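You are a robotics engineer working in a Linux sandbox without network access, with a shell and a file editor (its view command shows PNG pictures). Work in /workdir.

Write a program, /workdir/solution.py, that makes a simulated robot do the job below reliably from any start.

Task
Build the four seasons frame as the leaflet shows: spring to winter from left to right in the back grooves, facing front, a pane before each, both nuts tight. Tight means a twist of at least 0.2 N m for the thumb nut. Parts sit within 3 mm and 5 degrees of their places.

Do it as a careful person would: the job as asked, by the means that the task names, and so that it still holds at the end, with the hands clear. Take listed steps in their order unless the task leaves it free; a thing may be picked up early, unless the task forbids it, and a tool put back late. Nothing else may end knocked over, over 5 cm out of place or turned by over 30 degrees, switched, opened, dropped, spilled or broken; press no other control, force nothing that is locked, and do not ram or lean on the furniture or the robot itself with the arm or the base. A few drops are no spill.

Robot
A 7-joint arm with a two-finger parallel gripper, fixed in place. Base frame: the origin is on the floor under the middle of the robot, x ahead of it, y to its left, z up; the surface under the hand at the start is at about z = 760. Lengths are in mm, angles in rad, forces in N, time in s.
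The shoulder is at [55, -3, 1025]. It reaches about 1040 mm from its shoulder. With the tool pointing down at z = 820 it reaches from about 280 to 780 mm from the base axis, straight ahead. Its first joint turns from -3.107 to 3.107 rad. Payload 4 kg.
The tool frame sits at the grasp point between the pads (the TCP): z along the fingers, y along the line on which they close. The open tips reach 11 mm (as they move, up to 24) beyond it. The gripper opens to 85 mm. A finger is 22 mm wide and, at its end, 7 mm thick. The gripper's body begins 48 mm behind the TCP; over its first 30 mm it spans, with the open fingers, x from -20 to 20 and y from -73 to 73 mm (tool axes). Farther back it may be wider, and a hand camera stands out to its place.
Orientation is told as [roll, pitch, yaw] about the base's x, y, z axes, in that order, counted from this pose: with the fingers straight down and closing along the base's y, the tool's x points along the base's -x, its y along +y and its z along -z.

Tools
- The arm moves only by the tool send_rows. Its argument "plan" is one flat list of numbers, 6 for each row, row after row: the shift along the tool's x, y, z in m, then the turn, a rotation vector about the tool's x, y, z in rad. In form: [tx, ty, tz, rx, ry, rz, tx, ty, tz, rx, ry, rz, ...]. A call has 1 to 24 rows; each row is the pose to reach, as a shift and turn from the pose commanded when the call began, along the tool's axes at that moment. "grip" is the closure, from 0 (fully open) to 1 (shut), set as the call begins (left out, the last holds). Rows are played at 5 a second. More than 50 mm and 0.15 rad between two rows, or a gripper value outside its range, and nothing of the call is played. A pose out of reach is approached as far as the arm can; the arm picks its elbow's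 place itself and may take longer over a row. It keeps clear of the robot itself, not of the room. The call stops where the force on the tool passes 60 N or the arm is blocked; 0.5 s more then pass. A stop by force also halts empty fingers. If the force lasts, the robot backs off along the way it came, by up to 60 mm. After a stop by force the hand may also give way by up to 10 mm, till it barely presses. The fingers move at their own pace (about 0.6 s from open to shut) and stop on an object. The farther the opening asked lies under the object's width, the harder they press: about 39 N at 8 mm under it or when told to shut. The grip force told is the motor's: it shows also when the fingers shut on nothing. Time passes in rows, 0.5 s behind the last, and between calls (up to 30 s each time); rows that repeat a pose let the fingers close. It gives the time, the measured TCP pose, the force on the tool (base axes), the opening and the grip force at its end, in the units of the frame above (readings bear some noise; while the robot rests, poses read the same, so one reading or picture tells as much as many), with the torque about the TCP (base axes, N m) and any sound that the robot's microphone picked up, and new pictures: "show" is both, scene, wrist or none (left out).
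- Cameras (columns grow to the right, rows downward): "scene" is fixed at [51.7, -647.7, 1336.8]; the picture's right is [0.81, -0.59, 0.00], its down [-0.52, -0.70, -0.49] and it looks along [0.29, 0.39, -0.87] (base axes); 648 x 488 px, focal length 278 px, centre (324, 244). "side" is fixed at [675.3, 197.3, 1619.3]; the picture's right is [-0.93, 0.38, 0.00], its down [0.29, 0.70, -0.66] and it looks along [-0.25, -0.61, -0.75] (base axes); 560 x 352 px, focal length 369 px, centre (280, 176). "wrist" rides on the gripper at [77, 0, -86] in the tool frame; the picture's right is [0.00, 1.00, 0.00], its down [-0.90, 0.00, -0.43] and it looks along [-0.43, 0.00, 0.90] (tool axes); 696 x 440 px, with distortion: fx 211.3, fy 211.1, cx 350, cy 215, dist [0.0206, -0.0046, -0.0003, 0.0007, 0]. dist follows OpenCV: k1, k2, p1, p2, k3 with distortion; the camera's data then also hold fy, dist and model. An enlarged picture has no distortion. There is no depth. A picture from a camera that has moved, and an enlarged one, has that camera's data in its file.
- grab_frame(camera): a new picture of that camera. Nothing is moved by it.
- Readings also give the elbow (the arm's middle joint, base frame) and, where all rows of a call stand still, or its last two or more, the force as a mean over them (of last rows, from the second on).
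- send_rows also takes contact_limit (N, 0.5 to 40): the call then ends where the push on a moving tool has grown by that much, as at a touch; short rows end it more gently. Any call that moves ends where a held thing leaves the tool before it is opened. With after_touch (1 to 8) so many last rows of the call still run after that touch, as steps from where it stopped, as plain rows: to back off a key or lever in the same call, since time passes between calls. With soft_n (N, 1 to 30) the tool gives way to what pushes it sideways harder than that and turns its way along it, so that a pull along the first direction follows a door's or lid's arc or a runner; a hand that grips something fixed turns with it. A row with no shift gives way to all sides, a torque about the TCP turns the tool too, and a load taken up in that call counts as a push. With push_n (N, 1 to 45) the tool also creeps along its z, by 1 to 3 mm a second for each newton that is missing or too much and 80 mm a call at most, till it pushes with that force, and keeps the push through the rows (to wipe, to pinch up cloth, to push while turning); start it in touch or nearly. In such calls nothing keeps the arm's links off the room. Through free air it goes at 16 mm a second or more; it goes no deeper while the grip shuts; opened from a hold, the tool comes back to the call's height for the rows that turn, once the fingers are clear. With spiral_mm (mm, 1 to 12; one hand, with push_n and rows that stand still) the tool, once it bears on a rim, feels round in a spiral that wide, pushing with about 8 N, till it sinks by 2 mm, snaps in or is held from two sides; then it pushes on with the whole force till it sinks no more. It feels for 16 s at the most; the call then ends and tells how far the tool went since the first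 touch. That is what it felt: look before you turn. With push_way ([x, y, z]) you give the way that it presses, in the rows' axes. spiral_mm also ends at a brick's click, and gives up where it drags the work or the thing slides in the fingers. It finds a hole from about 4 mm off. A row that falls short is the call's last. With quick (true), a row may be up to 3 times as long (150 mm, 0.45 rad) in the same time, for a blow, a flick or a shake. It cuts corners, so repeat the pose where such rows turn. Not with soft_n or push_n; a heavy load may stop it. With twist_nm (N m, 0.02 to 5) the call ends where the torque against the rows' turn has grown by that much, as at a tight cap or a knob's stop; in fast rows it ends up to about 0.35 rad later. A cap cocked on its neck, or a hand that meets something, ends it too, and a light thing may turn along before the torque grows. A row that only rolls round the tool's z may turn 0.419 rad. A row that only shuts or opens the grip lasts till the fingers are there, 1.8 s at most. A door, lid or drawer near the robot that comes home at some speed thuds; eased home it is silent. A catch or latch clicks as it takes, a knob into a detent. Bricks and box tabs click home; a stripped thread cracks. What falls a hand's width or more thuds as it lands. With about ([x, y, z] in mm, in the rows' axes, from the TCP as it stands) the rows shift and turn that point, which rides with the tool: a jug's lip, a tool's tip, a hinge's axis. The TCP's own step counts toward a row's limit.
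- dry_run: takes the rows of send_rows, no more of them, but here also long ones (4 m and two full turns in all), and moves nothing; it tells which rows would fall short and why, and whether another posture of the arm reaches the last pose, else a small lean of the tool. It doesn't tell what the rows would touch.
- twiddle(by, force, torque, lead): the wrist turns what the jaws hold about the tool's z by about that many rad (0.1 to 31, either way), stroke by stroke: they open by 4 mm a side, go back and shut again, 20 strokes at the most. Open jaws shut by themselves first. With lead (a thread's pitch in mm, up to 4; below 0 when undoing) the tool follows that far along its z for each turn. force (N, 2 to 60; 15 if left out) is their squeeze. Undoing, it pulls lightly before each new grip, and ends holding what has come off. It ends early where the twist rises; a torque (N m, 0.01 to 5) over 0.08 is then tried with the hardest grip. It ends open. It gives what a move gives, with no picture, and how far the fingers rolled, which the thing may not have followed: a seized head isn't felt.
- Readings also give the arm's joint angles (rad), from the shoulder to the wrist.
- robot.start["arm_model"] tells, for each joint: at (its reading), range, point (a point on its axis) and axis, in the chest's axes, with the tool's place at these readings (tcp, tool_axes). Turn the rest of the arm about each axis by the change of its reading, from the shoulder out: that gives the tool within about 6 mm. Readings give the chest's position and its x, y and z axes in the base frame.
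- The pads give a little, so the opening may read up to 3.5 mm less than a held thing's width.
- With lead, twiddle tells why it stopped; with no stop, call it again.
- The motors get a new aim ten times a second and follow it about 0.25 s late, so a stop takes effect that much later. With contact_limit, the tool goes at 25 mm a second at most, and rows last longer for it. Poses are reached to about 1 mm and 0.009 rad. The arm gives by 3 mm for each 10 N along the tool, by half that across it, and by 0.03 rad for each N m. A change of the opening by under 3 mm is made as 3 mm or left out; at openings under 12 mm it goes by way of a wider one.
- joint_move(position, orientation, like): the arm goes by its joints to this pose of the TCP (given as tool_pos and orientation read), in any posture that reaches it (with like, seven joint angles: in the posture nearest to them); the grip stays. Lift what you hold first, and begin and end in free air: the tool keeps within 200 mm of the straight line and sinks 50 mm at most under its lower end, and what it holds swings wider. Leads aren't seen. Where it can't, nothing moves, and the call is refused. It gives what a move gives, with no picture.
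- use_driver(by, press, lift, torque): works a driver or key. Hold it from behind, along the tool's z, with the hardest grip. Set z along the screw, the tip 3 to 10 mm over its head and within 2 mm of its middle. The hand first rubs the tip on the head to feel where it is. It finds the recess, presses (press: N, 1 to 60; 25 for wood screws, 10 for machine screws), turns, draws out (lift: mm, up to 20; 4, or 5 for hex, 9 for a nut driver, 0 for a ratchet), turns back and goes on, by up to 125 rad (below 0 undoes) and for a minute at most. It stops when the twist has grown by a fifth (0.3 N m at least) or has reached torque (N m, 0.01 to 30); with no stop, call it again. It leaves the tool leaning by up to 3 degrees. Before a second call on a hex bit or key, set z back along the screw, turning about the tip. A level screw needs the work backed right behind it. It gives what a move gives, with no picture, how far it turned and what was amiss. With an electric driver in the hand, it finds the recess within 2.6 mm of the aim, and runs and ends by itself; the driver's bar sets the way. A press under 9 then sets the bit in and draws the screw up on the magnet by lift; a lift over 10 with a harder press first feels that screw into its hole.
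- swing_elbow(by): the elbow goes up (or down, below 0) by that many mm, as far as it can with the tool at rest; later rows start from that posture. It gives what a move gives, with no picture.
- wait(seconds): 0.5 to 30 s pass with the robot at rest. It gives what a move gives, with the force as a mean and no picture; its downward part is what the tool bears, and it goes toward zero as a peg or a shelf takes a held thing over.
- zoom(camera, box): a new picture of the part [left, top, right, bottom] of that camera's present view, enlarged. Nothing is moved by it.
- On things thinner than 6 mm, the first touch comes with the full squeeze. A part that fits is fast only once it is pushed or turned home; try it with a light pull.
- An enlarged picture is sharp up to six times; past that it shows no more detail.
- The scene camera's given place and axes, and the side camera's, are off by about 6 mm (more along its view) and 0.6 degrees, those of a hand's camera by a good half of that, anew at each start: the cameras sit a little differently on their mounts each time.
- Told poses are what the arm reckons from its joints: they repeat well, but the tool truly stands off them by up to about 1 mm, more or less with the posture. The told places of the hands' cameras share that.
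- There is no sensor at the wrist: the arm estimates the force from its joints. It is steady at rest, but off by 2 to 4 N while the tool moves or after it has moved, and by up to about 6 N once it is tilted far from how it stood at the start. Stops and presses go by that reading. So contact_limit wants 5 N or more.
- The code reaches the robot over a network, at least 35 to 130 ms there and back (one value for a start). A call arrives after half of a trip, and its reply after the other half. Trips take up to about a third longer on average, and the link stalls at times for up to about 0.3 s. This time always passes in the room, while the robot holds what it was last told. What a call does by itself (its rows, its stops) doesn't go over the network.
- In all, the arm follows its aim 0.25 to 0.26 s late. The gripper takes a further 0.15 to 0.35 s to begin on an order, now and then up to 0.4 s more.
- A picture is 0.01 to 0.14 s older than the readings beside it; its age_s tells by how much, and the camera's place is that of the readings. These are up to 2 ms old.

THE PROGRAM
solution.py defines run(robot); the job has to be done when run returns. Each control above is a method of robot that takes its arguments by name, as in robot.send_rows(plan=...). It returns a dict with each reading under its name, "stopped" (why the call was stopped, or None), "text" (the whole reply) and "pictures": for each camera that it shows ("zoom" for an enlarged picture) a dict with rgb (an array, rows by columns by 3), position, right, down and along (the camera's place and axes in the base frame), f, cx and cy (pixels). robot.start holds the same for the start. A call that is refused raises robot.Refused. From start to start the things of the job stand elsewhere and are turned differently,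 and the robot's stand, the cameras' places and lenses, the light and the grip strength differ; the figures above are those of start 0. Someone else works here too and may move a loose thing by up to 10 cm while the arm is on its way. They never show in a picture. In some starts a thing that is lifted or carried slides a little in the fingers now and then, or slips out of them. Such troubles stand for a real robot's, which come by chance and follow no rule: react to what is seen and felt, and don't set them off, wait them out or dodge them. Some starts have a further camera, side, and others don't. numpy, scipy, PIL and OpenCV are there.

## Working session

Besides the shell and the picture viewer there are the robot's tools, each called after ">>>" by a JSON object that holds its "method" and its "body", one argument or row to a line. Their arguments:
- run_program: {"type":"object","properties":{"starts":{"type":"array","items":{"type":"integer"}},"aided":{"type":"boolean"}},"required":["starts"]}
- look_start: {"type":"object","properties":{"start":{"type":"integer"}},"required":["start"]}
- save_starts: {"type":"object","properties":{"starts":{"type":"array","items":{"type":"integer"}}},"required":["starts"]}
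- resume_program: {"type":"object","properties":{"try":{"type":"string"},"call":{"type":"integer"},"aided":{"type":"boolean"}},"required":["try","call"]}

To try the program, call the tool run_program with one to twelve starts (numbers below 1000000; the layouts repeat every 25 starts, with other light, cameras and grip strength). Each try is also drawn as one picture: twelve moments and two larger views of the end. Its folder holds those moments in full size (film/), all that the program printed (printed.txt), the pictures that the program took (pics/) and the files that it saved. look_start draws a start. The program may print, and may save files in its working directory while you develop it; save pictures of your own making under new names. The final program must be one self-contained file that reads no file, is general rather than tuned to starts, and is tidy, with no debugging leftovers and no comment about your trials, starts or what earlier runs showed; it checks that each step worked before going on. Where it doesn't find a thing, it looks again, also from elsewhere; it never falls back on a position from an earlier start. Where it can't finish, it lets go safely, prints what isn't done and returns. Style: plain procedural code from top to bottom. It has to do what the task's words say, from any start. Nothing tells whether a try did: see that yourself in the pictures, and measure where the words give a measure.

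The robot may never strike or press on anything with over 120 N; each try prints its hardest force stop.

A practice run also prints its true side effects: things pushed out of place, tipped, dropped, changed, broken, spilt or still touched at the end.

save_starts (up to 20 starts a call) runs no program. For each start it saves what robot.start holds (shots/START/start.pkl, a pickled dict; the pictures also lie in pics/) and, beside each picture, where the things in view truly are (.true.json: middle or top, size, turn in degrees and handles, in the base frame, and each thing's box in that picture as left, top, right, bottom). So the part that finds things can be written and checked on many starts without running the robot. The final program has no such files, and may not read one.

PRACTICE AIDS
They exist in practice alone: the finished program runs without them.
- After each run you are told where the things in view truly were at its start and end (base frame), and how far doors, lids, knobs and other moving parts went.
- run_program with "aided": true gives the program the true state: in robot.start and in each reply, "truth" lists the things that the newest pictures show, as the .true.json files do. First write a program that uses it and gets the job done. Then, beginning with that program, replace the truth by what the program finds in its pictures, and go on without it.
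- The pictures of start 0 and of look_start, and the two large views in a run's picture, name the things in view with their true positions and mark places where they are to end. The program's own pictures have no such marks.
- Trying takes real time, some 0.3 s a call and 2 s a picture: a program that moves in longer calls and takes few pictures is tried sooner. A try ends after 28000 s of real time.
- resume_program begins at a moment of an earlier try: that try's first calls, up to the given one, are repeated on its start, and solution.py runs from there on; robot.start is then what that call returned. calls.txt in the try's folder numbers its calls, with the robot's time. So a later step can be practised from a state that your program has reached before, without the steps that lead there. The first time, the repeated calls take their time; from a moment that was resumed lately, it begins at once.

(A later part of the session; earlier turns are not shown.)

```bash
cd /workdir; cat dev/p0_head.py dev/p2_motion.py
```

```text
"""Builds the four seasons frame: posts, pictures, panes, top rail and thumb nuts.

Lengths are in mm and angles in rad. Poses are 4 x 4 matrices in the robot's base frame.
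"""
from itertools import permutations, product

import cv2
import numpy as np
from numpy.linalg import inv
from scipy.ndimage import gaussian_filter1d, grey_dilation
from scipy.optimize import least_squares, linear_sum_assignment
from scipy.spatial.distance import cdist
from scipy.spatial.transform import Rotation

# The kit's measures. Heights on the frame count from the top face of its base.
TABLE_Z = 760.0
BASE_HEIGHT = 20.0
BASE_HALF_WIDTH = 33.9
PITCH = 63.4
MORTISES = (-PITCH, 0.0, PITCH)
BAYS = (-1.5 * PITCH, -0.5 * PITCH, 0.5 * PITCH, 1.5 * PITCH)
GROOVE_Y = 4.8
POST_TOP = 88.0
POST_LENGTH = 102.0
TENON = 14.0
STUD_X = 128.7
STUD_TOP = 108.0
PLATE_WIDTH, PLATE_HEIGHT = 56.0, 86.0
RAIL_LENGTH, RAIL_WIDTH, RAIL_HEIGHT = 280.0, 28.0, 10.0
NUT_RADIUS, NUT_HEIGHT, WHEEL_HEIGHT = 12.75, 13.0, 9.0
NUT_TOP = POST_TOP + RAIL_HEIGHT + NUT_HEIGHT
THREAD_PITCH = 1.0
NUT_GRIP = 8.5
RUN_DOWN_TORQUE, FINAL_TORQUE = 0.3, 0.45
# Where the fingertips usually grip each part, and its width there.
USUAL_GRIPS = {"post": ((0, 0, POST_LENGTH - 32), 14), "picture": ((0, 0, PLATE_HEIGHT - 24), 3),
               "pane": ((0, 0, PLATE_HEIGHT - 24), 3), "rail": ((38, 0, -3), RAIL_WIDTH)}
BOARD_HEIGHT = 8.0
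HOLDER_HEIGHT = 16.0
CARRY_Z = TABLE_Z + 150
# The colour of each picture's tree, as a share of its white border's.
SEASONS = {"spring": (0.86, 0.56, 0.70), "summer": (0.40, 0.58, 0.34),
           "autumn": (0.75, 0.42, 0.22), "winter": (0.47, 0.51, 0.63)}

# The robot.
TOOL_DOWN = np.diag([-1.0, 1.0, -1.0])
UPPER_ARM, FOREARM, WRIST_TO_TCP = 420.8, 314.4, 310.0
NEAR_REACH, EASY_REACH, FULL_REACH = 290.0, 716.0, 724.0
WRIST_LIMITS = np.array([(-2.2, 0.4, -2.95), (2.2, 1.9, 2.95)])
PLAY, APPROACH = 12.0, 45.0
HAND_MARKS = np.array([(0.0, 0, 20), (0, 0, -30)])


class Setback(Exception):
    """A step did not work out as planned."""




# ---------------------------------------------------------------- moving and looking
# "job" is one dict that holds the robot, its latest readings and all that has been found.

def note(job, reply):
    """Keeps the readings of a reply, and makes sure that what the fingers held is still in them."""
    axes = Rotation.from_euler("xyz", reply["orientation"]).as_matrix() @ TOOL_DOWN
    job.update(tool=pose(reply["tool_pos"], axes), width=reply["width"], joints=reply["joint angles"])
    if job["held"] is not None and (job["width"] < job["hold width"] - 2.2 or "left the tool" in str(reply["stopped"])):
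        job["part"]["last seen"] = job["tool"] @ job["held"]
        job["held"] = None
        raise Setback("a %s slipped out of the fingers" % job["part"]["name"])
    return reply


def closure(width):
    """The grip value that opens the fingers to this width."""
    return float(np.clip(1 - width / 85.0, 0, 1))


def tool_pose(position, azimuth, pitch=0.0):
    """Fingers down, camera on the side of the azimuth; pitch swings the fingers to that side."""
    return pose(position, rot_z(azimuth + np.pi) @ TOOL_DOWN @ rot([0, pitch, 0]))


def raised(frame, height):
    return pose((0, 0, height)) @ frame


def wrap(angle):
    return (angle + np.pi) % (2 * np.pi) - np.pi


def bearing(frame):
    return np.arctan2(frame[1, 3], frame[0, 3])


def arm_span(job, tools):
    """The line from the shoulder to the wrist, for one tool pose or for many."""
    tools = np.asarray(tools)
    return tools[..., :3, 3] - WRIST_TO_TCP * tools[..., :3, 2] - job["shoulder"]


def postures(job, tools):
    """For each tool pose, the joint angles that reach it with the elbow straight up."""
    arm = arm_span(job, tools)
    span, azimuth = np.linalg.norm(arm, axis=1), np.arctan2(arm[:, 1], arm[:, 0])
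    elbow = np.arccos(np.clip((span ** 2 - UPPER_ARM ** 2 - FOREARM ** 2) / (2 * UPPER_ARM * FOREARM), -1, 1))
    shoulder = np.arccos(arm[:, 2] / span) - np.arctan2(FOREARM * np.sin(elbow), UPPER_ARM + FOREARM * np.cos(elbow))
    forearm = Rotation.from_euler("ZY", np.c_[azimuth, shoulder + elbow]).as_matrix()
    wrist = forearm.transpose(0, 2, 1) @ np.asarray(tools)[:, :3, :3]
    return np.c_[azimuth, shoulder, 0 * span, elbow, -np.arctan2(wrist[:, 1, 2], wrist[:, 0, 2]),
                 np.arccos(np.clip(wrist[:, 2, 2], -1, 1)), np.arctan2(wrist[:, 2, 1], wrist[:, 2, 0])]


def posture_pose(job, angles):
    """The tool pose that such joint angles give."""
    upper_arm = pose(job["shoulder"], rot_z(angles[0]) @ rot((0, angles[1], 0))) @ pose((0, 0, UPPER_ARM))
    forearm = upper_arm @ pose(axes=rot((0, angles[3], 0))) @ pose((0, 0, FOREARM))
    wrist = rot_z(-angles[4]) @ rot((0, angles[5], 0)) @ rot_z(np.pi - angles[6])
    return forearm @ pose(axes=wrist) @ pose((0, 0, WRIST_TO_TCP))


def workable(job, tools, reach=EASY_REACH):
    """Which tool poses the arm can take with ease."""
    span, wrist = np.linalg.norm(arm_span(job, tools), axis=1), postures(job, tools)[:, 4:]
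    return (span > NEAR_REACH) & (span < reach) & np.all((wrist > WRIST_LIMITS[0]) & (wrist < WRIST_LIMITS[1]), axis=1)


def within_reach(job, tools):
    """One tool pose or many, shifted toward or away from the robot as far as is needed to reach them."""
    arm = arm_span(job, tools)
    level = np.linalg.norm(arm[..., :2], axis=-1, keepdims=True)
    near, far = (np.sqrt(np.maximum(reach ** 2 - arm[..., 2:] ** 2, 0)) for reach in (NEAR_REACH + 1, EASY_REACH - 1))
    moved = np.array(tools, float)
    moved[..., :2, 3] += arm[..., :2] * (np.clip(level, near, far) / level - 1)
    return moved


def follow(job, poses, stride=40.0, **options):
    """Moves the tool along straight lines through the poses. Tells whether it got through."""
    path, start = [], job["aim"]
    for end in poses:
        step = difference(start, end)
        count = max(1, int(np.ceil(max(np.linalg.norm(step[:3]) / stride, np.linalg.norm(step[3:]) / 0.13))))
        path += [shifted(start, step * (k + 1) / count) for k in range(count)]
        start = end
    for first in range(0, len(path), 24):
        rows = [difference(job["aim"], p) * (1e-3, 1e-3, 1e-3, 1, 1, 1) for p in path[first:first + 24]]
        reply = note(job, job["robot"].send_rows(plan=np.ravel(rows).tolist(), **options))
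        job["aim"] = path[first:first + 24][-1]
        if reply["stopped"]:
            job["aim"] = job["tool"]
            return False
    return True


def glide(job, poses, stride=40.0, **options):
    """A move through free air, which ends at rest."""
    if not follow(job, list(poses) + [poses[-1]], stride, **options):
        raise Setback("the arm was stopped on its way")
    miss = difference(job["aim"], job["tool"])
    job["aim"] = shifted(job["aim"], 0.3 * miss)
    if np.linalg.norm(miss[:3]) > 6:
        raise Setback("the arm did not reach its pose")


def clear_above(job, tool):
    """The pose, raised until the hand and what it holds are above all things of the kit."""
    balls = hand_balls(job["width"])
    lowest = np.min(apply(tool, balls[:, :3])[:, 2] - balls[:, 3])
    if job["held"] is not None:
        lowest = min(lowest, corners(job["part"]["model"], tool @ job["held"])[:, 2].min())
    return within_reach(job, raised(tool, max(0, CARRY_Z - lowest)))


def untwist(job):
    """Brings an arm whose joints have wandered back to its usual posture, high above the table."""
    tool = within_reach(job, raised(clear_above(job, job["aim"]), 60))
    glide(job, [clear_above(job, job["aim"]), tool])
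    angles = Rotation.from_matrix(tool[:3, :3] @ TOOL_DOWN).as_euler("xyz")
    try:
        note(job, job["robot"].joint_move(position=tool[:3, 3].tolist(), orientation=angles.tolist(),
                                          like=postures(job, [tool])[0].tolist()))
    except job["robot"].Refused as refusal:
        print("The arm keeps its posture:", refusal)


def travel(job, goal, **options):
    """Up to a safe height, across on the way that the arm's joints take, and down to the goal."""
    if abs(job["joints"][2]) > 0.9:
        debug('untwist', job["joints"])
        untwist(job)
    start, end = clear_above(job, job["aim"]), clear_above(job, goal)
    first, last = postures(job, [start, end])
    first[6] = job["joints"][6] + wrap(first[6] - job["joints"][6])
    between = np.linspace(first, last, 2 + int(np.abs(last - first).max() / 0.5))[1:-1]
    glide(job, [start] + [clear_above(job, posture_pose(job, angles)) for angles in between] + [end, goal], **options)


def align(job, goal, point):
    """Brings a point that rides with the tool over the place that it has at the goal pose."""
    glide(job, [goal], 15)
    for _ in range(2):
        miss = apply(job["tool"], point) - apply(goal, point)
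        if np.linalg.norm(miss[:2]) < 0.6:
            break
        job["aim"] = pose(miss) @ goal
        follow(job, [goal, goal])


def set_opening(job, width):
    """Opens or shuts the fingers where they are, and tells the opening that results."""
    note(job, job["robot"].send_rows(plan=[0.0] * 6, grip=closure(width)))
    return job["width"]


def release(job, width):
    """Lets go of what the fingers hold."""
    job["part"]["last seen"] = job["tool"] @ job["held"]
    job["held"] = None
    set_opening(job, width)


def touch(job, depth):
    """Lowers the tool until what it holds bears on something. Tells whether it did within depth."""
    floor = job["aim"][2, 3] - depth
    while not follow(job, [raised(job["aim"], floor - job["aim"][2, 3])], 1.5, contact_limit=6):
        start = job["tool"][2, 3]
        follow(job, [raised(job["aim"], -2)] * 2)
        if job["tool"][2, 3] > start - 1.1:
            return True
    return False


def picture_frame(picture):
    axes = np.array([picture["right"], picture["down"], picture["along"]], float).T
    return pose(picture["position"], Rotation.from_matrix(axes).as_matrix())


def look(job, points=None, margin=12):
    """A view from the hand's camera, enlarged as far as it still shows these points."""
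    lens = job["lens"]
    size = np.array(lens["rgb"].shape[1::-1], float)
    centre, half = size / 2, size / 2
    if points is not None:
        eye = {"frame": job["tool"] @ job["mount"] @ job["correction"], "f": lens["f"],
               "centre": np.array([lens["cx"], lens["cy"]])}
        pixels = np.clip(project(eye, points), 0, size)
        low, high = pixels.min(0) - margin, pixels.max(0) + margin
        half = size / 2 * np.clip(np.max((high - low) / size), 1 / 6, 1)
        centre = np.clip((low + high) / 2, half, size - half)
    box = np.r_[centre - half, centre + half].tolist()
    picture = job["robot"].zoom(camera="wrist", box=box)["pictures"]["zoom"]
    return make_view(picture, picture_frame(picture) @ job["correction"], hand_boxes(job["tool"], job["width"]))


def in_hand(job, view):
    """The view with all its poses counted from the tool."""
    back = inv(job["tool"])
    return dict(view, frame=back @ view["frame"], boxes=[(back @ f, limits) for f, limits in view["boxes"]])


def corners(part, frame):
    return apply(frame, part["edges"].reshape(-1, 3))


def camera_pose(job, eye, azimuth, pitch=0.0):
    """The tool pose that puts the hand's camera at eye, or nearer to the robot if that is too far."""
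    tool = tool_pose(eye, azimuth, pitch)
    tool[:3, 3] -= tool[:3, :3] @ job["mount"][:3, 3]
    return within_reach(job, tool)


def look_around(job, points, offsets, height, pitch):
    """Views of some points from above, from eyes that are offset from their middle (outward, leftward)."""
    middle = np.mean(points, axis=0)
    azimuth = np.arctan2(middle[1], middle[0])
    views = []
    for outward, leftward in offsets:
        eye = np.r_[middle[:2], TABLE_Z] + rot_z(azimuth) @ (outward, leftward, height)
        travel(job, camera_pose(job, eye, azimuth, pitch), grip=0.0)
        views.append(look(job, points))
    return views
```

```bash
cd /workdir; cat dev/p3_find.py
```

```text
# ---------------------------------------------------------------- finding the things

def top_view(view, height, cell, half_size):
    """The view's features redrawn on a level plane below its camera, and that map's corner."""
    corner = view["frame"][:2, 3] - half_size
    steps = np.arange(0, 2 * half_size, cell)
    points = np.stack(np.broadcast_arrays(corner[0] + steps, corner[1] + steps[:, None], height), axis=-1)
    seen = in_sight(view, points, [])
    return sample(view["features"], project(view, points)), seen, corner


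def rectangles(view, height, length, width, tint, cell=3.0, half_size=660.0, count=4):
    """The likeliest poses of a level rectangle of this size, judged by the contrast along its sides.

    tint weighs brightness, redness and yellowness so that the rectangle stands out from its ground.
    """
    chart, seen, corner = top_view(view, height, cell, half_size)
    seen = cv2.erode(seen.astype(np.uint8), np.ones((7, 7), np.uint8))
    chart = cv2.GaussianBlur(chart @ np.array(tint, np.float32), (0, 0), 1.2)
    slope_y, slope_x = (np.gradient(chart, axis=a) * seen for a in (0, 1))
    size = len(chart)
    spans = (int(round(length / cell / 2)), int(round(width / cell / 2)))
    candidates = []
    for angle in np.radians(np.arange(0, 180, 2)):
        warp = cv2.getRotationMatrix2D((size / 2, size / 2), np.degrees(angle), 1)
        cos, sin = float(np.cos(angle)), float(np.sin(angle))
        score = 0
        for axis, slope in enumerate((cos * slope_x + sin * slope_y, cos * slope_y - sin * slope_x)):
            window = (1, spans[1]) if axis == 0 else (spans[0], 1)
            side = cv2.blur(cv2.warpAffine(slope / (np.abs(slope) + 0.04), warp, (size, size)), window)
            for sign in (-1, 1):
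                for along in (-spans[1 - axis] // 2, spans[1 - axis] // 2):
                    score = score + sign * np.roll(side, (sign * spans[axis], along), (1 - axis, axis))
        peaks = (score == cv2.dilate(score, np.ones((15, 15), np.uint8))) & (score > max(2.0, 0.7 * score.max()))
        for row, column in np.argwhere(peaks):
            spot = corner + cell * cv2.invertAffineTransform(warp) @ (column, row, 1)
            candidates.append((score[row, column], pose((*spot, height), rot_z(angle))))
    chosen = []
    for _, frame in sorted(candidates, key=lambda c: -c[0]):
        if len(chosen) < count and all(np.linalg.norm(frame[:2, 3] - f[:2, 3]) > width / 2 for f in chosen):
            chosen.append(frame)
    return chosen


def assembly(job, name, without=None):
    """The model of the base or of a board with the parts that are on it now."""
    parts = [p for p in job["parts"] if p is not without]
    if name == "base":
        return combined((BASE, np.eye(4)), *[(p["model"], p["seat"]) for p in parts if p["state"] == "built"])
    return combined((ASSEMBLIES[name], np.eye(4)),
                    *[(p["model"], p["place"]) for p in parts if p["board"] == name and p["state"] == "stored"])


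def known_boxes(job, without=None):
    """The boxes of the table, and of the base and the boards with all that is on them."""
    table = (job["base"], np.array([(-700, 700), (-175, 600), (-BASE_HEIGHT - 40, -BASE_HEIGHT)]))
    return [table] + [box for name in ASSEMBLIES for box in placed_boxes(assembly(job, name, without), job[name])]


def survey_pose(direction, radius=450.0, height=420.0):
    """A high pose from which the hand's camera looks straight down."""
    return tool_pose((radius * np.cos(direction), radius * np.sin(direction), TABLE_Z + height), direction, 0.44)


def find_assembly(job, name, view):
    """The pose of the base or of a board in a survey view, or None."""
    shape = assembly(job, name)
    height = TABLE_Z + (BASE_HEIGHT if name == "base" else BOARD_HEIGHT)
    length, width = 2 * shape["edges"][:4, 0, :2].max(0)
    best = {"quality": 0.0}
    guesses = rectangles(view, height, length, width, (0, -0.5, -0.5) if name == "base" else (-1, 0, 0))
    for guess in ([job[name]] if name in job else []) + guesses:
        close = look(job, corners(shape, guess))
        for frame in (guess, turned_round(guess)):
            found = fit([close], shape, frame, (6, 6, 3, 0.004, 0.004, 0.025))
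            if found["count"] > 30 and found["quality"] > best["quality"]:
                best = found
        if best["quality"] > (0.33 if name in job else 0.4):
            return levelled(best["frame"], height)
    return None


def survey(job):
    """Finds the base and the boards that are missing, from above and if need be from several places."""
    missing = job["missing"]
    for direction, radius in ((-0.75, 450), (-0.35, 480), (-1.15, 480), (-0.75, 350), (0.05, 450), (-1.5, 450)):
        travel(job, survey_pose(direction, radius), grip=0.0)
        view = look(job)
        for name in list(missing):
            frame = find_assembly(job, name, view)
            if frame is not None:
                reversed_ = name in job and frame[:2, 0] @ job[name][:2, 0] < 0
                job[name] = turned_round(frame) if reversed_ else frame
                missing.remove(name)
        if not missing:
            return
    raise Setback("the %s was not found" % " and the ".join(missing))


def sight_assembly(job, name, views, spread, others=()):
    """Measures the base or a board anew in some views. Tells whether it is still about where it was."""
    found = fit(views, assembly(job, name), job[name], spread, others)
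    if found["quality"] > 0.3 and found["quality"] * found["count"] > 6:
        job[name] = levelled(found["frame"], job[name][2, 3])
        return True
    return False


def gone(job, name):
    """Notes that the base or a board has to be sought anew, and gives the setback to raise."""
    job["missing"] = [name]
    return Setback("the %s is not where it was" % name)


def calibrate(job):
    """Views the base from several sides, and works out its pose and how the hand's camera truly sits."""
    base = job["base"]
    sightings = []
    for spot, turn, pitch in (((0, 0, 230), 1.57, 0.0), ((0, 0, 175), 3.0, 0.0), ((0, -60, 190), 1.57, -0.35),
                              ((-70, 0, 160), 0.0, 0.0), ((40, 0, 175), -0.9, 0.0), ((-30, 0, 260), 0.0, 0.3),
                              ((60, 0, 170), 0.0, -0.3)):
        azimuth = heading(job["base"]) + turn
        glide(job, [tool_pose(apply(base, spot), azimuth, pitch)])
        view = look(job, corners(BASE, base))
        found = fit([view], BASE, base, (5, 5, 3, 0.008, 0.008, 0.015))
        if found["quality"] > 0.35:
            sightings.append((view, found))
    if len(sightings) < 5:
        raise Setback("the base was not seen well enough")

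    def misses(x):
        parts = [x / (3, 3, 3, 0.006, 0.006, 0.006, 10, 10, 0.5, 0.001, 0.001, 0.1)]
        for view, found in sightings:
            pieces = found["pieces"]
            seen = project(dict(view, frame=shifted(view["frame"], x[:6])), apply(shifted(base, x[6:]), pieces["points"]))
            miss = ((seen - found["matches"]) * pieces["normal"]).sum(1) / pieces["scale"]
            parts.append(miss * np.sqrt(found["support"]) / 0.5)
        return np.concatenate(parts)

    x = least_squares(misses, np.zeros(12), loss="soft_l1", x_scale="jac").x
    job["correction"] = shifted(job["correction"], x[:6])
    job["base"] = levelled(shifted(base, x[6:]), base[2, 3])


def patch_colour(view, frame, xs, zs):
    """The median colour of a patch on a picture's face."""
    grid = np.stack(np.broadcast_arrays(np.array(xs, float), -1.5, np.array(zs, float)[:, None]), axis=-1)
    return np.median(sample(view["rgb"], project(view, apply(frame, grid))).reshape(-1, 3), axis=0) + 1.0


def face_print(view, frame, boxes):
    """The colours on a grid over a picture's face, and which of them the view shows."""
    points = apply(frame, [(x, -1.6, z) for x in range(-26, 27, 2) for z in range(24, 85, 2)])
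    seen = in_sight(view, points, list(boxes) + placed_boxes(PLATE, frame))
    return sample(view["features"], project(view, points)), seen


def likeness(part, views, frame, boxes):
    """How well, up to 1, the views show a picture's face with the picture in this pose."""
    best = 0.0
    for view in views:
        colours, seen = face_print(view, frame, boxes)
        if seen.mean() > 0.4:
            first, second = (c[seen] - c[seen].mean(0) for c in (colours, part["print"]))
            best = max(best, np.sum(first * second) / (np.linalg.norm(first) * np.linalg.norm(second) + 1e-6))
    return best


def read_seasons(job):
    """Looks at the pictures from their front, names each by the colour of its tree and gives it its seat."""
    pictures = [p for p in job["parts"] if p["name"] == "picture"]
    shape = assembly(job, "plate board")
    for board in (job["plate board"], turned_round(job["plate board"])):
        travel(job, camera_pose(job, apply(board, (48, -170, 330)), heading(job["base"])))
        board = fit([look(job, corners(shape, board))], shape, board, (6, 6, 3, 0.002, 0.002, 0.012))["frame"]
        frames = [board @ p["place"] for p in pictures]
        view = look(job, np.concatenate([corners(PLATE, f) for f in frames]))
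        trees = np.log([patch_colour(view, f, range(-13, 14), range(48, 71))
                        / patch_colour(view, f, (-26, -25, -24, 24, 25, 26), range(45, 81)) for f in frames])
        gaps = trees[:, None] - np.log(list(SEASONS.values()))
        gaps = np.linalg.norm(gaps - 0.7 * gaps.mean(2, keepdims=True), axis=2)
        rows, columns = linear_sum_assignment(gaps)
        debug('season gaps', gaps.round(2).tolist())
        if gaps[rows, columns].mean() < 0.3:
            job["plate board"] = levelled(board, job["plate board"][2, 3])
            for picture, frame, column in zip(pictures, frames, columns):
                picture.update(season=list(SEASONS)[column], seat=pose((BAYS[column], GROOVE_Y, 0)))
                picture["print"] = face_print(view, frame, [])[0]
            return
    raise Setback("the pictures could not be told apart")


def sight_stored(job, part):
    """Looks at a part on its board from close by and tells its pose."""
    name = part["board"]
    frame = facing_out(job[name] @ part["place"]) if part["name"] == "rail" else job[name] @ part["place"]
    eye = np.r_[apply(frame, (50, -45, 0))[:2], TABLE_Z + 270]
    travel(job, camera_pose(job, eye, heading(frame)), grip=closure(50))
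    view = look(job, corners(part["model"], frame), 30)
    place = inv(job[name]) @ frame
    if not sight_assembly(job, name, [view], (4, 4, 2, 0.002, 0.002, 0.012)):
        raise gone(job, name)
    part.update({"state": "loose", "last seen": job[name] @ place})
    found = fit([view], part["model"], part["last seen"], (0.7, 0.5, 0.4, 0.015, 0.004, 0.01), known_boxes(job))
    return found["frame"] if found["quality"] > 0.3 else find_loose(job, part)


def facing_out(frame):
    """The pose, turned round if need be, so that its x axis leads away from the robot."""
    return frame if frame[:2, 0] @ frame[:2, 3] > 0 else turned_round(frame)


def twin_of(part, views, frame, boxes):
    """Among the poses that look alike in outline, the one that a part most likely has."""
    frames = [frame @ twin for twin in part["model"]["twins"]]
    if part["name"] == "post":
        return frame
    if part["name"] != "picture":
        return max(frames, key=lambda f: f[2, 2])
    scores = [likeness(part, views, f, boxes) for f in frames]
    debug('likeness', np.round(scores, 2))
    if max(scores) > 0.5:
        return frames[np.argmax(scores)]
    eye = np.mean([view["frame"][:3, 3] for view in views], axis=0)
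    hidden = [f for f in frames if apply(inv(f), eye)[1] >= 0]
    return min(hidden, key=lambda f: np.linalg.norm((f - part["last seen"])[:2, 3]) + f[2, 3])


def resting(shape, frame, boxes):
    """The nearest pose in which a part touches the table, base or board close under it without sinking in."""
    slabs = [box for box in boxes if np.ptp(box[1], axis=1)[:2].min() > 60]
    spread = np.array([1, 1, 1, 0.03, 0.03, 0.03])
    points, middle = bulk_points(shape), pose(shape["bulk"].mean(1))
    up = frame[2, :3]
    slant = np.cross(np.round(up), up)
    if np.linalg.norm(slant) < 0.05 and np.abs(up).max() > 0.99:
        frame = frame @ middle @ pose(axes=rot(slant)) @ inv(middle)

    def misses(step):
        gaps = box_gaps(apply(shifted(frame, step * spread), points), slabs)
        return np.r_[step, 3 * np.minimum(gaps, 0), 3 * np.clip(gaps.min(), 0, 4)]

    return shifted(frame, least_squares(misses, np.zeros(6), max_nfev=30).x * spread)


def sight_loose(job, part, guesses):
    """Looks closely where a loose part is thought to be and tells its pose, or None if it isn't there."""
    shape = part["model"]
    zone = np.concatenate([corners(shape, guesses[0] @ twin) for twin in shape["twins"]])
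    views = look_around(job, zone, ((-60, -70), (-60, 70), (60, 0)), 290, 0.2)
    boxes = known_boxes(job)
    sizes = np.ptp(shape["bulk"], axis=1)
    spread = np.r_[np.maximum(3, sizes / 45), np.where(sizes == sizes.max(), 0.08, 3 / sizes.max())]
    twins = shape["twins"][::2] if part["name"] == "post" else shape["twins"][:1]
    inside = 0.3 * (bulk_points(shape) - shape["bulk"].mean(1)) + shape["bulk"].mean(1)
    fits = [fit(views, shape, guess @ twin, spread, boxes) for guess in guesses for twin in twins]
    fits = [f for f in fits if np.mean(box_gaps(apply(f["frame"], inside), boxes[1:]) < 0) < 0.3]
    if not fits:
        return None
    found = fit(views, shape, max(fits, key=lambda f: f["quality"] ** 2 * f["count"])["frame"], spread / 3, boxes)
    if found["quality"] < 0.33 or found["count"] < 40:
        return None
    return resting(shape, twin_of(part, views, found["frame"], boxes), boxes)


def find_loose(job, part):
    """The pose of a part that is out of its place: it is sought where it was last, then all over the work."""
    frame = sight_loose(job, part, [part["last seen"]]) if part.pop("set down", False) else None
    spots = [part["last seen"][:3, 3]] + [apply(job["base"], (x, y, 0)) for y in (-40, 130) for x in (0, -270, 270)]
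    while frame is None:
        if not spots:
            raise Setback("a %s was not found" % part["name"])
        zone = np.r_[spots.pop(0)[:2], TABLE_Z + 20] + [(x, y, 0) for x in (-130, 130) for y in (-130, 130)]
        views = look_around(job, zone, ((-120, -110), (-120, 110), (10, 0)), 350, 0.44)
        for name in ASSEMBLIES:
            sight_assembly(job, name, views, (4, 4, 1, 0.002, 0.002, 0.012))
        guesses = search_views(views, part["model"], known_boxes(job))
        frame = sight_loose(job, part, guesses) if guesses else None
    part["last seen"] = frame
    debug('found', part['name'], truth_in(job, part, frame))
    return frame


def brass_spots(view, height, cell=1.5, half_size=390.0):
    """Places of nut-sized spots that are yellower or shine brighter than all round them, the clearest first."""
    chart, seen, corner = top_view(view, height, cell, half_size)
    shifts = [(round(22 / cell * np.sin(a)), round(22 / cell * np.cos(a))) for a in np.arange(12) * np.pi / 6]
    score = 0
    for tint in ((0, 0.3, 1), (0.5, 0, -0.5)):
        level = cv2.GaussianBlur(chart @ np.array(tint, np.float32), (0, 0), 4.5 / cell)
        ring = np.sort([np.roll(level, shift, (0, 1)) for shift in shifts], axis=0)[-3]
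        score = np.maximum(score, cv2.GaussianBlur(level - ring, (0, 0), 3 / cell) * seen)
    peaks = np.argwhere((score == cv2.dilate(score, np.ones((21, 21), np.uint8))) & (score > 0.12))
    peaks = sorted(peaks, key=lambda p: -score[tuple(p)])[:6]
    debug('spots', [((corner + cell * p[::-1]).round().tolist(), round(float(score[tuple(p)]), 2)) for p in peaks])
    return [np.r_[corner + cell * p[::-1], height] for p in peaks]


def match_nut(views, centre, slack):
    """The pose of a nut, lying flat or leaning, with its middle within about slack of centre, or None."""
    leans = [tilt * np.array([np.cos(a), np.sin(a), 0]) for tilt in (0.55, 0.95, 1.45) for a in np.arange(8) * np.pi / 4]
    needed, best = 0.38, None
    for turn, give in [((0, 0, 0), 0.005)] + [(turn, 0.2) for turn in leans]:
        guess = pose(centre, rot(turn)) @ pose((0, 0, NUT_HEIGHT / 2))
        found = fit(views, NUT, guess, (slack, slack, slack, give, give, 0))
        found = fit(views, NUT, found["frame"], (1, 1, 1, give / 2, give / 2, 0))
        flat = not np.any(turn)
        if found["quality"] > needed and found["count"] > 24 and (flat or 0.35 < lean(found["frame"]) < 1.8):
            needed, best = found["quality"] + 0.1 * flat, found["frame"]
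        if needed > 0.65:
            break
    return best


def nut_middle(frame):
    return apply(frame, (0, 0, -NUT_HEIGHT / 2))


def around(point, radius):
    return point + radius * np.r_[np.eye(3), -np.eye(3)]


def sight_nut(job, centre):
    """Looks at a nut from two sides and tells its pose, or None if there is none."""
    height = max(265, centre[2] - TABLE_Z + 170)
    return match_nut(look_around(job, around(centre, 22), ((35, -60), (35, 60)), height, 0.0), centre, 3)


def nut_spots(job, view):
    """Where the middles of loose nuts may be: on the table, a board, the base or the rail."""
    boxes, eye = known_boxes(job), view["frame"][:3, 3]
    studs = apply(job["base"], [(x, 0, 0) for x in (-STUD_X, STUD_X)])
    spots = []
    for spot in brass_spots(view, TABLE_Z + 13):
        for height in (NUT_TOP + BASE_HEIGHT - 3, BASE_HEIGHT + 9, 13):
            centre = eye + (spot - eye) * (eye[2] - TABLE_Z - height) / (eye[2] - spot[2])
            if box_gaps(centre - (0, 0, 13), boxes) < 1 and in_sight(view, centre, boxes):
                if cdist([centre[:2]], studs[:, :2]).min() > 12:
                    spots.append(centre)
                break
    return spots


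def find_nut(job):
    """The pose of a loose nut, and the places of other spots that may be nuts."""
    eyes = [apply(job["post board"], spot) for spot in ((-20, -60, 330), (-80, -20, 400), (-20, 60, 400))]
    eyes += [apply(job["base"], (x, y, 380)) for x, y in ((80, -90), (80, 90), (-150, -90), (-150, 90), (420, -60))]
    for eye in eyes:
        travel(job, camera_pose(job, eye, np.arctan2(eye[1], eye[0]), 0.3), grip=0.0)
        spots = nut_spots(job, look(job))
        for centre in spots:
            frame = match_nut([look(job, around(centre, 25))], centre, 3)
            if frame is not None:
                frame = sight_nut(job, nut_middle(frame))
                if frame is not None:
                    return frame, [s for s in spots if s is not centre]
                break
    raise Setback("a thumb nut was not found")
```

```bash
cd /workdir; cat dev/p4_take.py
```

```text
# ---------------------------------------------------------------- gripping, carrying and setting down

def grasp_costs(job, tools, width, boxes, reach=EASY_REACH):
    """How awkward it is to close or open the fingers on a width at each tool pose; infinite if it can't be done."""
    tools = np.asarray(tools)
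    costs = np.full(len(tools), np.inf)
    able = np.flatnonzero(workable(job, tools, reach) & workable(job, raised(tools, 20), reach)
                          & workable(job, within_reach(job, raised(tools, 130))))
    able = able[hand_gaps(tools[able], width, boxes).min(1) > -1.6]
    tools = tools[able]
    backs = [tools @ pose((0, 0, -back)) for back in np.linspace(3, APPROACH, 4)]
    gaps = np.min([hand_gaps(way, width + PLAY, boxes) for way in backs + [raised(backs[-1], 40)]]
                  + [hand_gaps(raised(tools, height), width, boxes) for height in (20, 55)], axis=0)
    behind_work = carried(inv(job["base"]) @ tools, hand_balls(width)[:, :3])[..., 1].max(1) - 170
    cost = (0.2 * np.sum(np.maximum(4 - gaps, 0) ** 2, axis=1) + 0.3 * np.maximum(behind_work, 0)
            + 8 * np.arccos(np.clip(-tools[:, 2, 2], -1, 1)) ** 2)
    costs[able] = np.where(gaps.min(1) > 0.5, cost, np.inf)
    return costs


def grasps_from_above(point, azimuth):
    """Tool poses with the shut fingertips at a point, the most upright first."""
    return [tool_pose(point, azimuth, pitch) @ pose((0, 0, -fingertip(0)))
            for pitch in np.radians(sorted(range(-32, 33, 2), key=abs))]


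def usual_grasp(job, part, frame):
    """The tool pose on a standing part from which it can go straight into the frame, or None."""
    if lean(frame) > 0.15:
        return None
    point, width = USUAL_GRIPS[part["name"]]
    azimuth = heading(frame) + np.pi * (abs(wrap(heading(frame) - bearing(frame))) > 2.5)
    for lift, reach in product((0, 4.5), (EASY_REACH, FULL_REACH)):
        tools = [raised(t, lift + 6 * abs(t[2, 0])) for t in grasps_from_above(apply(frame, point), azimuth)]
        for tool, cost in zip(tools, grasp_costs(job, tools, width, known_boxes(job), reach)):
            if np.isfinite(cost):
                return tool
    return None


def take(job, part, frame, grasp, width):
    """Comes down from above, grips a part that lies at frame, and lifts it a little."""
    part["tried"].append(grasp)
    travel(job, within_reach(job, grasp @ pose((0, 0, -APPROACH))), grip=closure(width + PLAY))
    follow(job, [grasp, grasp], 10, contact_limit=15)
    if np.linalg.norm(difference(grasp, job["tool"])[:3]) > 3.5 or abs(set_opening(job, 0) - width) > 2.2:
        raise Setback("the fingers did not get round a %s" % part["name"])
    held = inv(job["tool"]) @ frame
    trace(job, 'gripped', held)
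    across = held[:3, np.argmax(np.abs(held[1, :3]))]
    pads = pose((0, 0, fingertip(width) - 10))
    held = pads @ pose(axes=rot(np.cross(across * np.sign(across[1]), (0, 1, 0)))) @ inv(pads) @ held
    held[1, 3] -= apply(held, part["model"]["bulk"].mean(1))[1]
    job.update({"held": held, "hold width": job["width"]})
    part["tried"].clear()
    follow(job, [raised(job["aim"], 20)], 8)


def view_held(job, part):
    return in_hand(job, look(job, corners(part["model"], job["tool"] @ job["held"]), 15))


def measure_held(job, part, rest, slack):
    """Finds how a part sits in the fingers: its height by a touch with the part at rest, its lean from two pictures.

    slack tells how far, in mm, the part may have moved sideways between the fingers.
    """
    hover = raised(rest, 22) @ inv(job["held"])
    travel(job, hover)
    views = [view_held(job, part)]
    glide(job, [raised(hover, -8)], 10)
    if not touch(job, 26):
        raise Setback("a %s is not in the fingers as it was" % part["name"])
    frame = job["tool"] @ job["held"]
    debug('touch', round(rest[2, 3] - frame[2, 3], 2))
    job["held"] = inv(job["tool"]) @ raised(frame, rest[2, 3] - frame[2, 3])
    glide(job, [raised(rest, 14) @ inv(job["held"])], 10)
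    views.append(view_held(job, part))
    across, upward = np.abs(job["held"][1, :3]), np.abs(rest[2, :3])
    spread = np.r_[0.4 * across + 0.15 * upward + slack * np.maximum(1 - across - upward, 0),
                   0.006 + 0.014 * slack * across]
    job["held"] = fit(views, part["model"], job["held"], spread)["frame"]
    debug('truth', truth_in(job, part, job['tool'] @ job["held"]))
    return job["held"]


def sight_under_hand(job, part, name, points):
    """Measures the base or a board anew around some of its points, past the part in the fingers."""
    view = look(job, apply(job[name], points), 5)
    if not sight_assembly(job, name, [view], (1, 1, 0.3, 0.001, 0.001, 0.002),
                          placed_boxes(part["model"], job["tool"] @ job["held"])):
        raise gone(job, name)
    return job[name]


def height_over(job, held, frame):
    return (inv(frame) @ job["tool"] @ held)[2, 3]


def enter_corner_first(job, held, mouth, corner, play, tilt, press):
    """Dips a leading corner into an opening, slides it against the opening's side and sets the part upright.

    Tells whether the part has entered.
    """
    corner, tilt = np.array(corner, float), np.array(tilt)
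    side = np.sign(corner)

    def tool_for(outward, depth, share):
        axes = rot(share * tilt)
        spot = corner + side * outward - (0, 0, depth)
        return mouth @ pose(spot - axes @ corner, axes) @ inv(held)

    glide(job, [tool_for(play - 1.8, -9, 1)], 20)
    align(job, tool_for(play - 1.8, -3, 1), apply(held, corner))
    trace(job, 'aligned', inv(mouth) @ job["tool"] @ held @ pose(corner))
    follow(job, [tool_for(play - 1.8, press, 1)], 2)
    trace(job, 'dipped', inv(mouth) @ job["tool"] @ held @ pose(corner))
    follow(job, [tool_for(play + 2.2, press, 1)], 1)
    trace(job, 'slid', inv(mouth) @ job["tool"] @ held @ pose(corner))
    follow(job, [tool_for(play + 1.5, press + 0.5, 0.5), tool_for(play + 0.5, press + 1.5, 0.2),
                 tool_for(0, press + 3, 0)], 4)
    trace(job, 'upright', inv(mouth) @ job["tool"] @ held @ pose(corner))
    return height_over(job, held, mouth) < -press - 0.5


def free_table(job):
    """The middle of the free strip of table in front of the base."""
    return job["base"] @ pose((0, -100, -BASE_HEIGHT))


def spare_holder(job):
    """The holder that the first picture came from."""
    return job["plate board"] @ job["parts"][3]["place"]


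def resting_places(job, part, frame):
    """Poses in which a part can be set down, each with a cost for the work that then remains.

    Those that would leave it much as it is at frame are left out.
    """
    shape, name, strip = part["model"], part["name"], free_table(job)
    if name == "rail":
        return [(0, job["post board"] @ part["place"] @ twin) for twin in shape["twins"]]
    rests = []
    for roll in (np.pi / 2, 0) if name == "post" else (np.pi / 2,):
        axes = rot((0, np.pi / 2, 0)) @ rot_z(roll)
        lying = pose((0, 0, np.abs(axes[2]) @ np.ptp(shape["bulk"], axis=1) / 2), axes) @ pose(-shape["bulk"].mean(1))
        rests += [(80, strip @ lying @ twin) for twin in shape["twins"]]
    if name == "post":
        rests += [(0, strip @ pose((x, 15, 0), rot_z(k * np.pi / 6))) for x in (-80, 0, 80) for k in range(12)]
    else:
        places = [(0, spare_holder(job))] + [(25, strip @ pose((x, 0, 0), rot_z(np.radians(turn))))
                                             for x in (-50, 0, 50) for turn in (60, 75, 90, 105, 120)]
        rests += [(cost + 130 * (name == "picture" and twin[2, 2] < 0), place @ twin)
                  for cost, place in places[frame[2, 2] < -0.9:] for twin in shape["twins"]]
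    on_strip = np.all(np.abs(apply(inv(strip) @ frame, shape["bulk"].mean(1))[:2]) < (90, 15))
    return [(cost, rest) for cost, rest in rests if cost < 80 or not on_strip or rest[:3, 2] @ frame[:3, 2] < 0.95]


def best_rests(job, part, frame, grips, width):
    """For each grip (a tool pose in the part's frame), the cost of the best resting place, and that place."""
    extras, rests = (np.array(column) for column in zip(*resting_places(job, part, frame)))
    tools = np.concatenate([rest @ grips for rest in rests])
    costs = grasp_costs(job, tools, width, known_boxes(job)).reshape(len(rests), -1) + extras[:, None]
    return costs.min(0), rests[costs.argmin(0)]


def plan_regrasp(job, part, frame):
    """The best way to take a part as it lies and to set it down more handily: (grasp, width, rest), or None."""
    shape = part["model"]
    best_cost, best = np.inf, None
    for axis, width, points, least in shape["grips"]:
        grips, costs = [], []
        for side, angle, point, depth in product((1, -1), np.radians(range(0, 360, 15)), points, (0, 1.2, 5, 11)):
            across = side * np.eye(3)[axis]
            along = rot(angle * across) @ np.eye(3)[axis - 1]
            grips.append(pose(point + (least + depth - fingertip(width)) * along,
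                              np.c_[np.cross(across, along), across, along]))
            costs.append(-0.5 * depth)
        grips = np.array(grips)
        costs = np.where(hand_gaps(grips, width, shape["boxes"]).min(1) > -0.6, costs, np.inf)
        costs += grasp_costs(job, frame @ grips, width, known_boxes(job))
        for tool in part["tried"]:
            costs += 50 * np.exp(-np.linalg.norm(carried(frame @ grips, HAND_MARKS) - apply(tool, HAND_MARKS),
                                                 axis=2).max(1) / 15)
        able = np.argsort(costs)[:min(np.isfinite(costs).sum(), 120)]
        if len(able):
            more, rests = best_rests(job, part, frame, grips[able], width)
            index = np.argmin(costs[able] + more)
            debug('plan', width, len(able), round(costs[able[index]], 1), round(more[index], 1))
            if costs[able[index]] + more[index] < best_cost:
                best_cost, best = costs[able[index]] + more[index], (frame @ grips[able[index]], width, rests[index])
    return best


def slot_into_holder(job, part, rest):
    place = job["parts"][3]["place"]
    for side in (1, -1, 1):
        beside = pose(-22 * job["plate board"][:3, 1]) @ rest
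        held = measure_held(job, part, beside, 1.5) @ inv(rest) @ spare_holder(job)
        board = sight_under_hand(job, part, "plate board", around(place[:3, 3], 75))
        mouth = raised(board @ place, HOLDER_HEIGHT)
        glide(job, [raised(job["aim"], HOLDER_HEIGHT - 4)])
        away = 1 if held[2, 1] >= 0 else -1
        if enter_corner_first(job, held, mouth, (side * PLATE_WIDTH / 2, away * 1.5, 0), 0.6,
                              (-0.3 * away, 0.1 * side, 0), 2.5):
            follow(job, [raised(job["aim"], 3 - HOLDER_HEIGHT)], 2, contact_limit=8)
            trace(job, 'home', inv(mouth) @ job["tool"] @ held)
            if height_over(job, held, mouth) < -9:
                return
    raise Setback("a %s did not go into a holder" % part["name"])


def lower(job, rest, height):
    """Lowers the held part from a height over rest until it bears on something, and takes the weight off again."""
    glide(job, [raised(rest, height) @ inv(job["held"])], 15)
    if touch(job, height + 6):
        follow(job, [raised(job["aim"], job["tool"][2, 3] - job["aim"][2, 3] + 0.3)] * 2)
    trace(job, 'down', inv(rest) @ job["tool"] @ job["held"])


def draw_back(job):
    """Draws the open hand back along its fingers, and up."""
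    back = job["aim"] @ pose((0, 0, -APPROACH))
    follow(job, [back], 15)
    follow(job, [clear_above(job, back)])


def set_down(job, part, rest):
    """Carries the held part to a resting place, lets go of it there and draws the hand back."""
    if np.linalg.norm((rest - spare_holder(job))[:2, 3]) < 1:
        slot_into_holder(job, part, rest)
    else:
        measure_held(job, part, rest, 1.5)
        lower(job, rest, 4)
    release(job, job["width"] + PLAY)
    part["set down"] = True
    draw_back(job)


def drag_moves(job, part, frame):
    """The level moves that are open to a part, those that bring it to the freest table first."""
    shape, boxes = part["model"], known_boxes(job)
    points, thin = apply(frame, bulk_points(shape)), frame[:3, np.argmin(np.ptp(shape["bulk"], axis=1))]
    moves = []
    for angle, length in product(np.arange(12) * np.pi / 6, (30, 60, 100)):
        way = rot_z(heading(job["base"]) + angle)[:, 0]
        swept = points + np.linspace(0, length, 8)[:, None, None] * way
        gaps = box_gaps(swept, boxes).min(1)
        if gaps.min() > min(gaps[0], 0) - 1:
            ends = swept[-1] * (1, 1, 0) + (0, 0, TABLE_Z)
            room = sum(min(box_gaps(ends + (0, 0, height), boxes[1:]).min(), enough)
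                       for height, enough in ((3, 15), (14, 25), (75, 60)))
            astray = max(abs(apply(inv(job["base"]), ends.mean(0))[1] - 10) - 112, 0)
            topples = 30 * abs(thin @ way) + 10 * (part["name"] == "picture") * (thin @ way)
            repeats = sum(max(way @ earlier, 0) ** 4 for earlier in part["dragged"])
            moves.append((room + topples - 0.1 * length - 3 * astray - 10 * repeats, length * way))
    return [move for _, move in sorted(moves, key=lambda m: -m[0])]


def plan_drag(job, part, frame):
    """Where the shut fingers can press on a part, and the level move that they can then make."""
    middle, half = part["model"]["bulk"].mean(1), np.ptp(part["model"]["bulk"], axis=1) / 2
    up = np.argmax(np.abs(frame[2, :3]))
    offsets = [np.insert(pair, up, np.sign(frame[2, up])) * half for pair in product((0, -0.7, 0.7), repeat=2)]
    choices = list(product(offsets, np.radians(range(-150, 151, 30)), (0, -0.3, 0.3, 0.6)))
    tools = np.array([tool_pose(apply(frame, middle + offset), bearing(frame) + turn, pitch)
                      @ pose((11 * np.sign(pitch), 0, -fingertip(0))) for offset, turn, pitch in choices])
    awkward = np.array([0.1 * np.linalg.norm(offset) + 0.2 * abs(turn) + 8 * abs(pitch) for offset, turn, pitch in choices])
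    for move in drag_moves(job, part, frame):
        ways = [pose(share * move) @ tools for share in (0, 0.3, 0.6, 1)] + [raised(tools, 40)]
        room = np.min([hand_gaps(way, 0, known_boxes(job)).min(1) for way in ways], axis=0)
        able = np.all([workable(job, way) for way in ways], axis=0) & (room > 1.5)
        if able.any():
            return tools[np.argmin(np.where(able, awkward - np.minimum(room, 6), np.inf))], move
    raise Setback("a %s lies where the hand can't get at it" % part["name"])


def drag(job, part, frame):
    """Presses the shut fingers on a part that can't be gripped as it is, and slides or topples it."""
    tool, move = plan_drag(job, part, frame)
    debug('drag', (inv(job['base']) @ tool)[:3, 2:].T.round(1).tolist(), (job['base'][:3, :3].T @ move).round())
    part["dragged"].append(move / np.linalg.norm(move))
    part["tried"].clear()
    travel(job, raised(tool, 12), grip=1.0)
    if touch(job, 22):
        trace(job, 'pressed', inv(tool) @ job["tool"])
        follow(job, [pose(move) @ job["aim"]], 4, contact_limit=20)
        trace(job, 'dragged', inv(tool) @ job["tool"])
        part["last seen"] = pose(move) @ frame


def make_handy(job, part, frame):
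    """Brings a part that has fallen or is hard to reach a step nearer to its usual grip."""
    plan = plan_regrasp(job, part, frame) if len(part["tried"]) < 4 else None
    if plan is None:
        drag(job, part, frame)
        return
    grasp, width, rest = plan
    debug('regrasp', width, 'tool z', (inv(job['base']) @ grasp)[:3, 2].round(2), 'rest', (inv(job['base']) @ rest)[:3, 2:].T.round(1).tolist(), (inv(job['base']) @ rest @ inv(frame) @ grasp)[:3, 2].round(2))
    take(job, part, frame, grasp, width)
    set_down(job, part, rest)


def lay_nut_flat(job, spots):
    """Sets the held nut down on a part of the post board that is free of these spots."""
    held = job["held"]
    places = [apply(job["post board"], (-5, y, NUT_HEIGHT + 1.5)) for y in (-50, -10, 30)]
    place = max(places, key=lambda p: min([np.linalg.norm((p - s)[:2]) for s in spots] + [70]))
    slant = np.arctan2(held[0, 2], -held[2, 2])
    tool = tool_pose((0, 0, 0), np.arctan2(place[1], place[0]) + 1.2 * (slant > 0.4), np.clip(slant, -0.3, 0.8))
    tool[:3, 3] = place - apply(tool @ held, (0, 0, 0))
    travel(job, raised(tool, 18))
    follow(job, [tool, tool], 3, contact_limit=8)
    release(job, 40)
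    draw_back(job)


def put_away(job, part, plainly):
    """Sets down the held part: in a handy place if there is one, else as it hangs onto the free table."""
    if part["name"] == "nut":
        lay_nut_flat(job, [])
        return
    frame = job["tool"] @ job["held"]
    costs, rests = best_rests(job, part, frame, inv(job["held"])[None], job["hold width"])
    if np.isfinite(costs[0]) and not plainly:
        set_down(job, part, rests[0])
        return
    points = np.r_[corners(part["model"], frame), apply(job["tool"], hand_balls(job["width"])[:6, :3])]
    rest = pose(free_table(job)[:3, 3] - (*points[:, :2].mean(0), points[:, 2].min())) @ frame
    travel(job, within_reach(job, raised(rest, 40) @ inv(job["held"])))
    lower(job, rest, 18)
    release(job, job["width"] + PLAY)
    draw_back(job)


def let_go(job):
    """After a setback: sets down what the fingers still hold and brings the hand clear."""
    for attempt in range(4):
        try:
            job["aim"] = job["tool"]
            if job["held"] is not None:
                put_away(job, job["part"], attempt > 0)
            else:
                set_opening(job, job["width"] + PLAY)
                draw_back(job)
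            return
        except (Setback, job["robot"].Refused) as trouble:
            print("Setback while letting go:", trouble)
```

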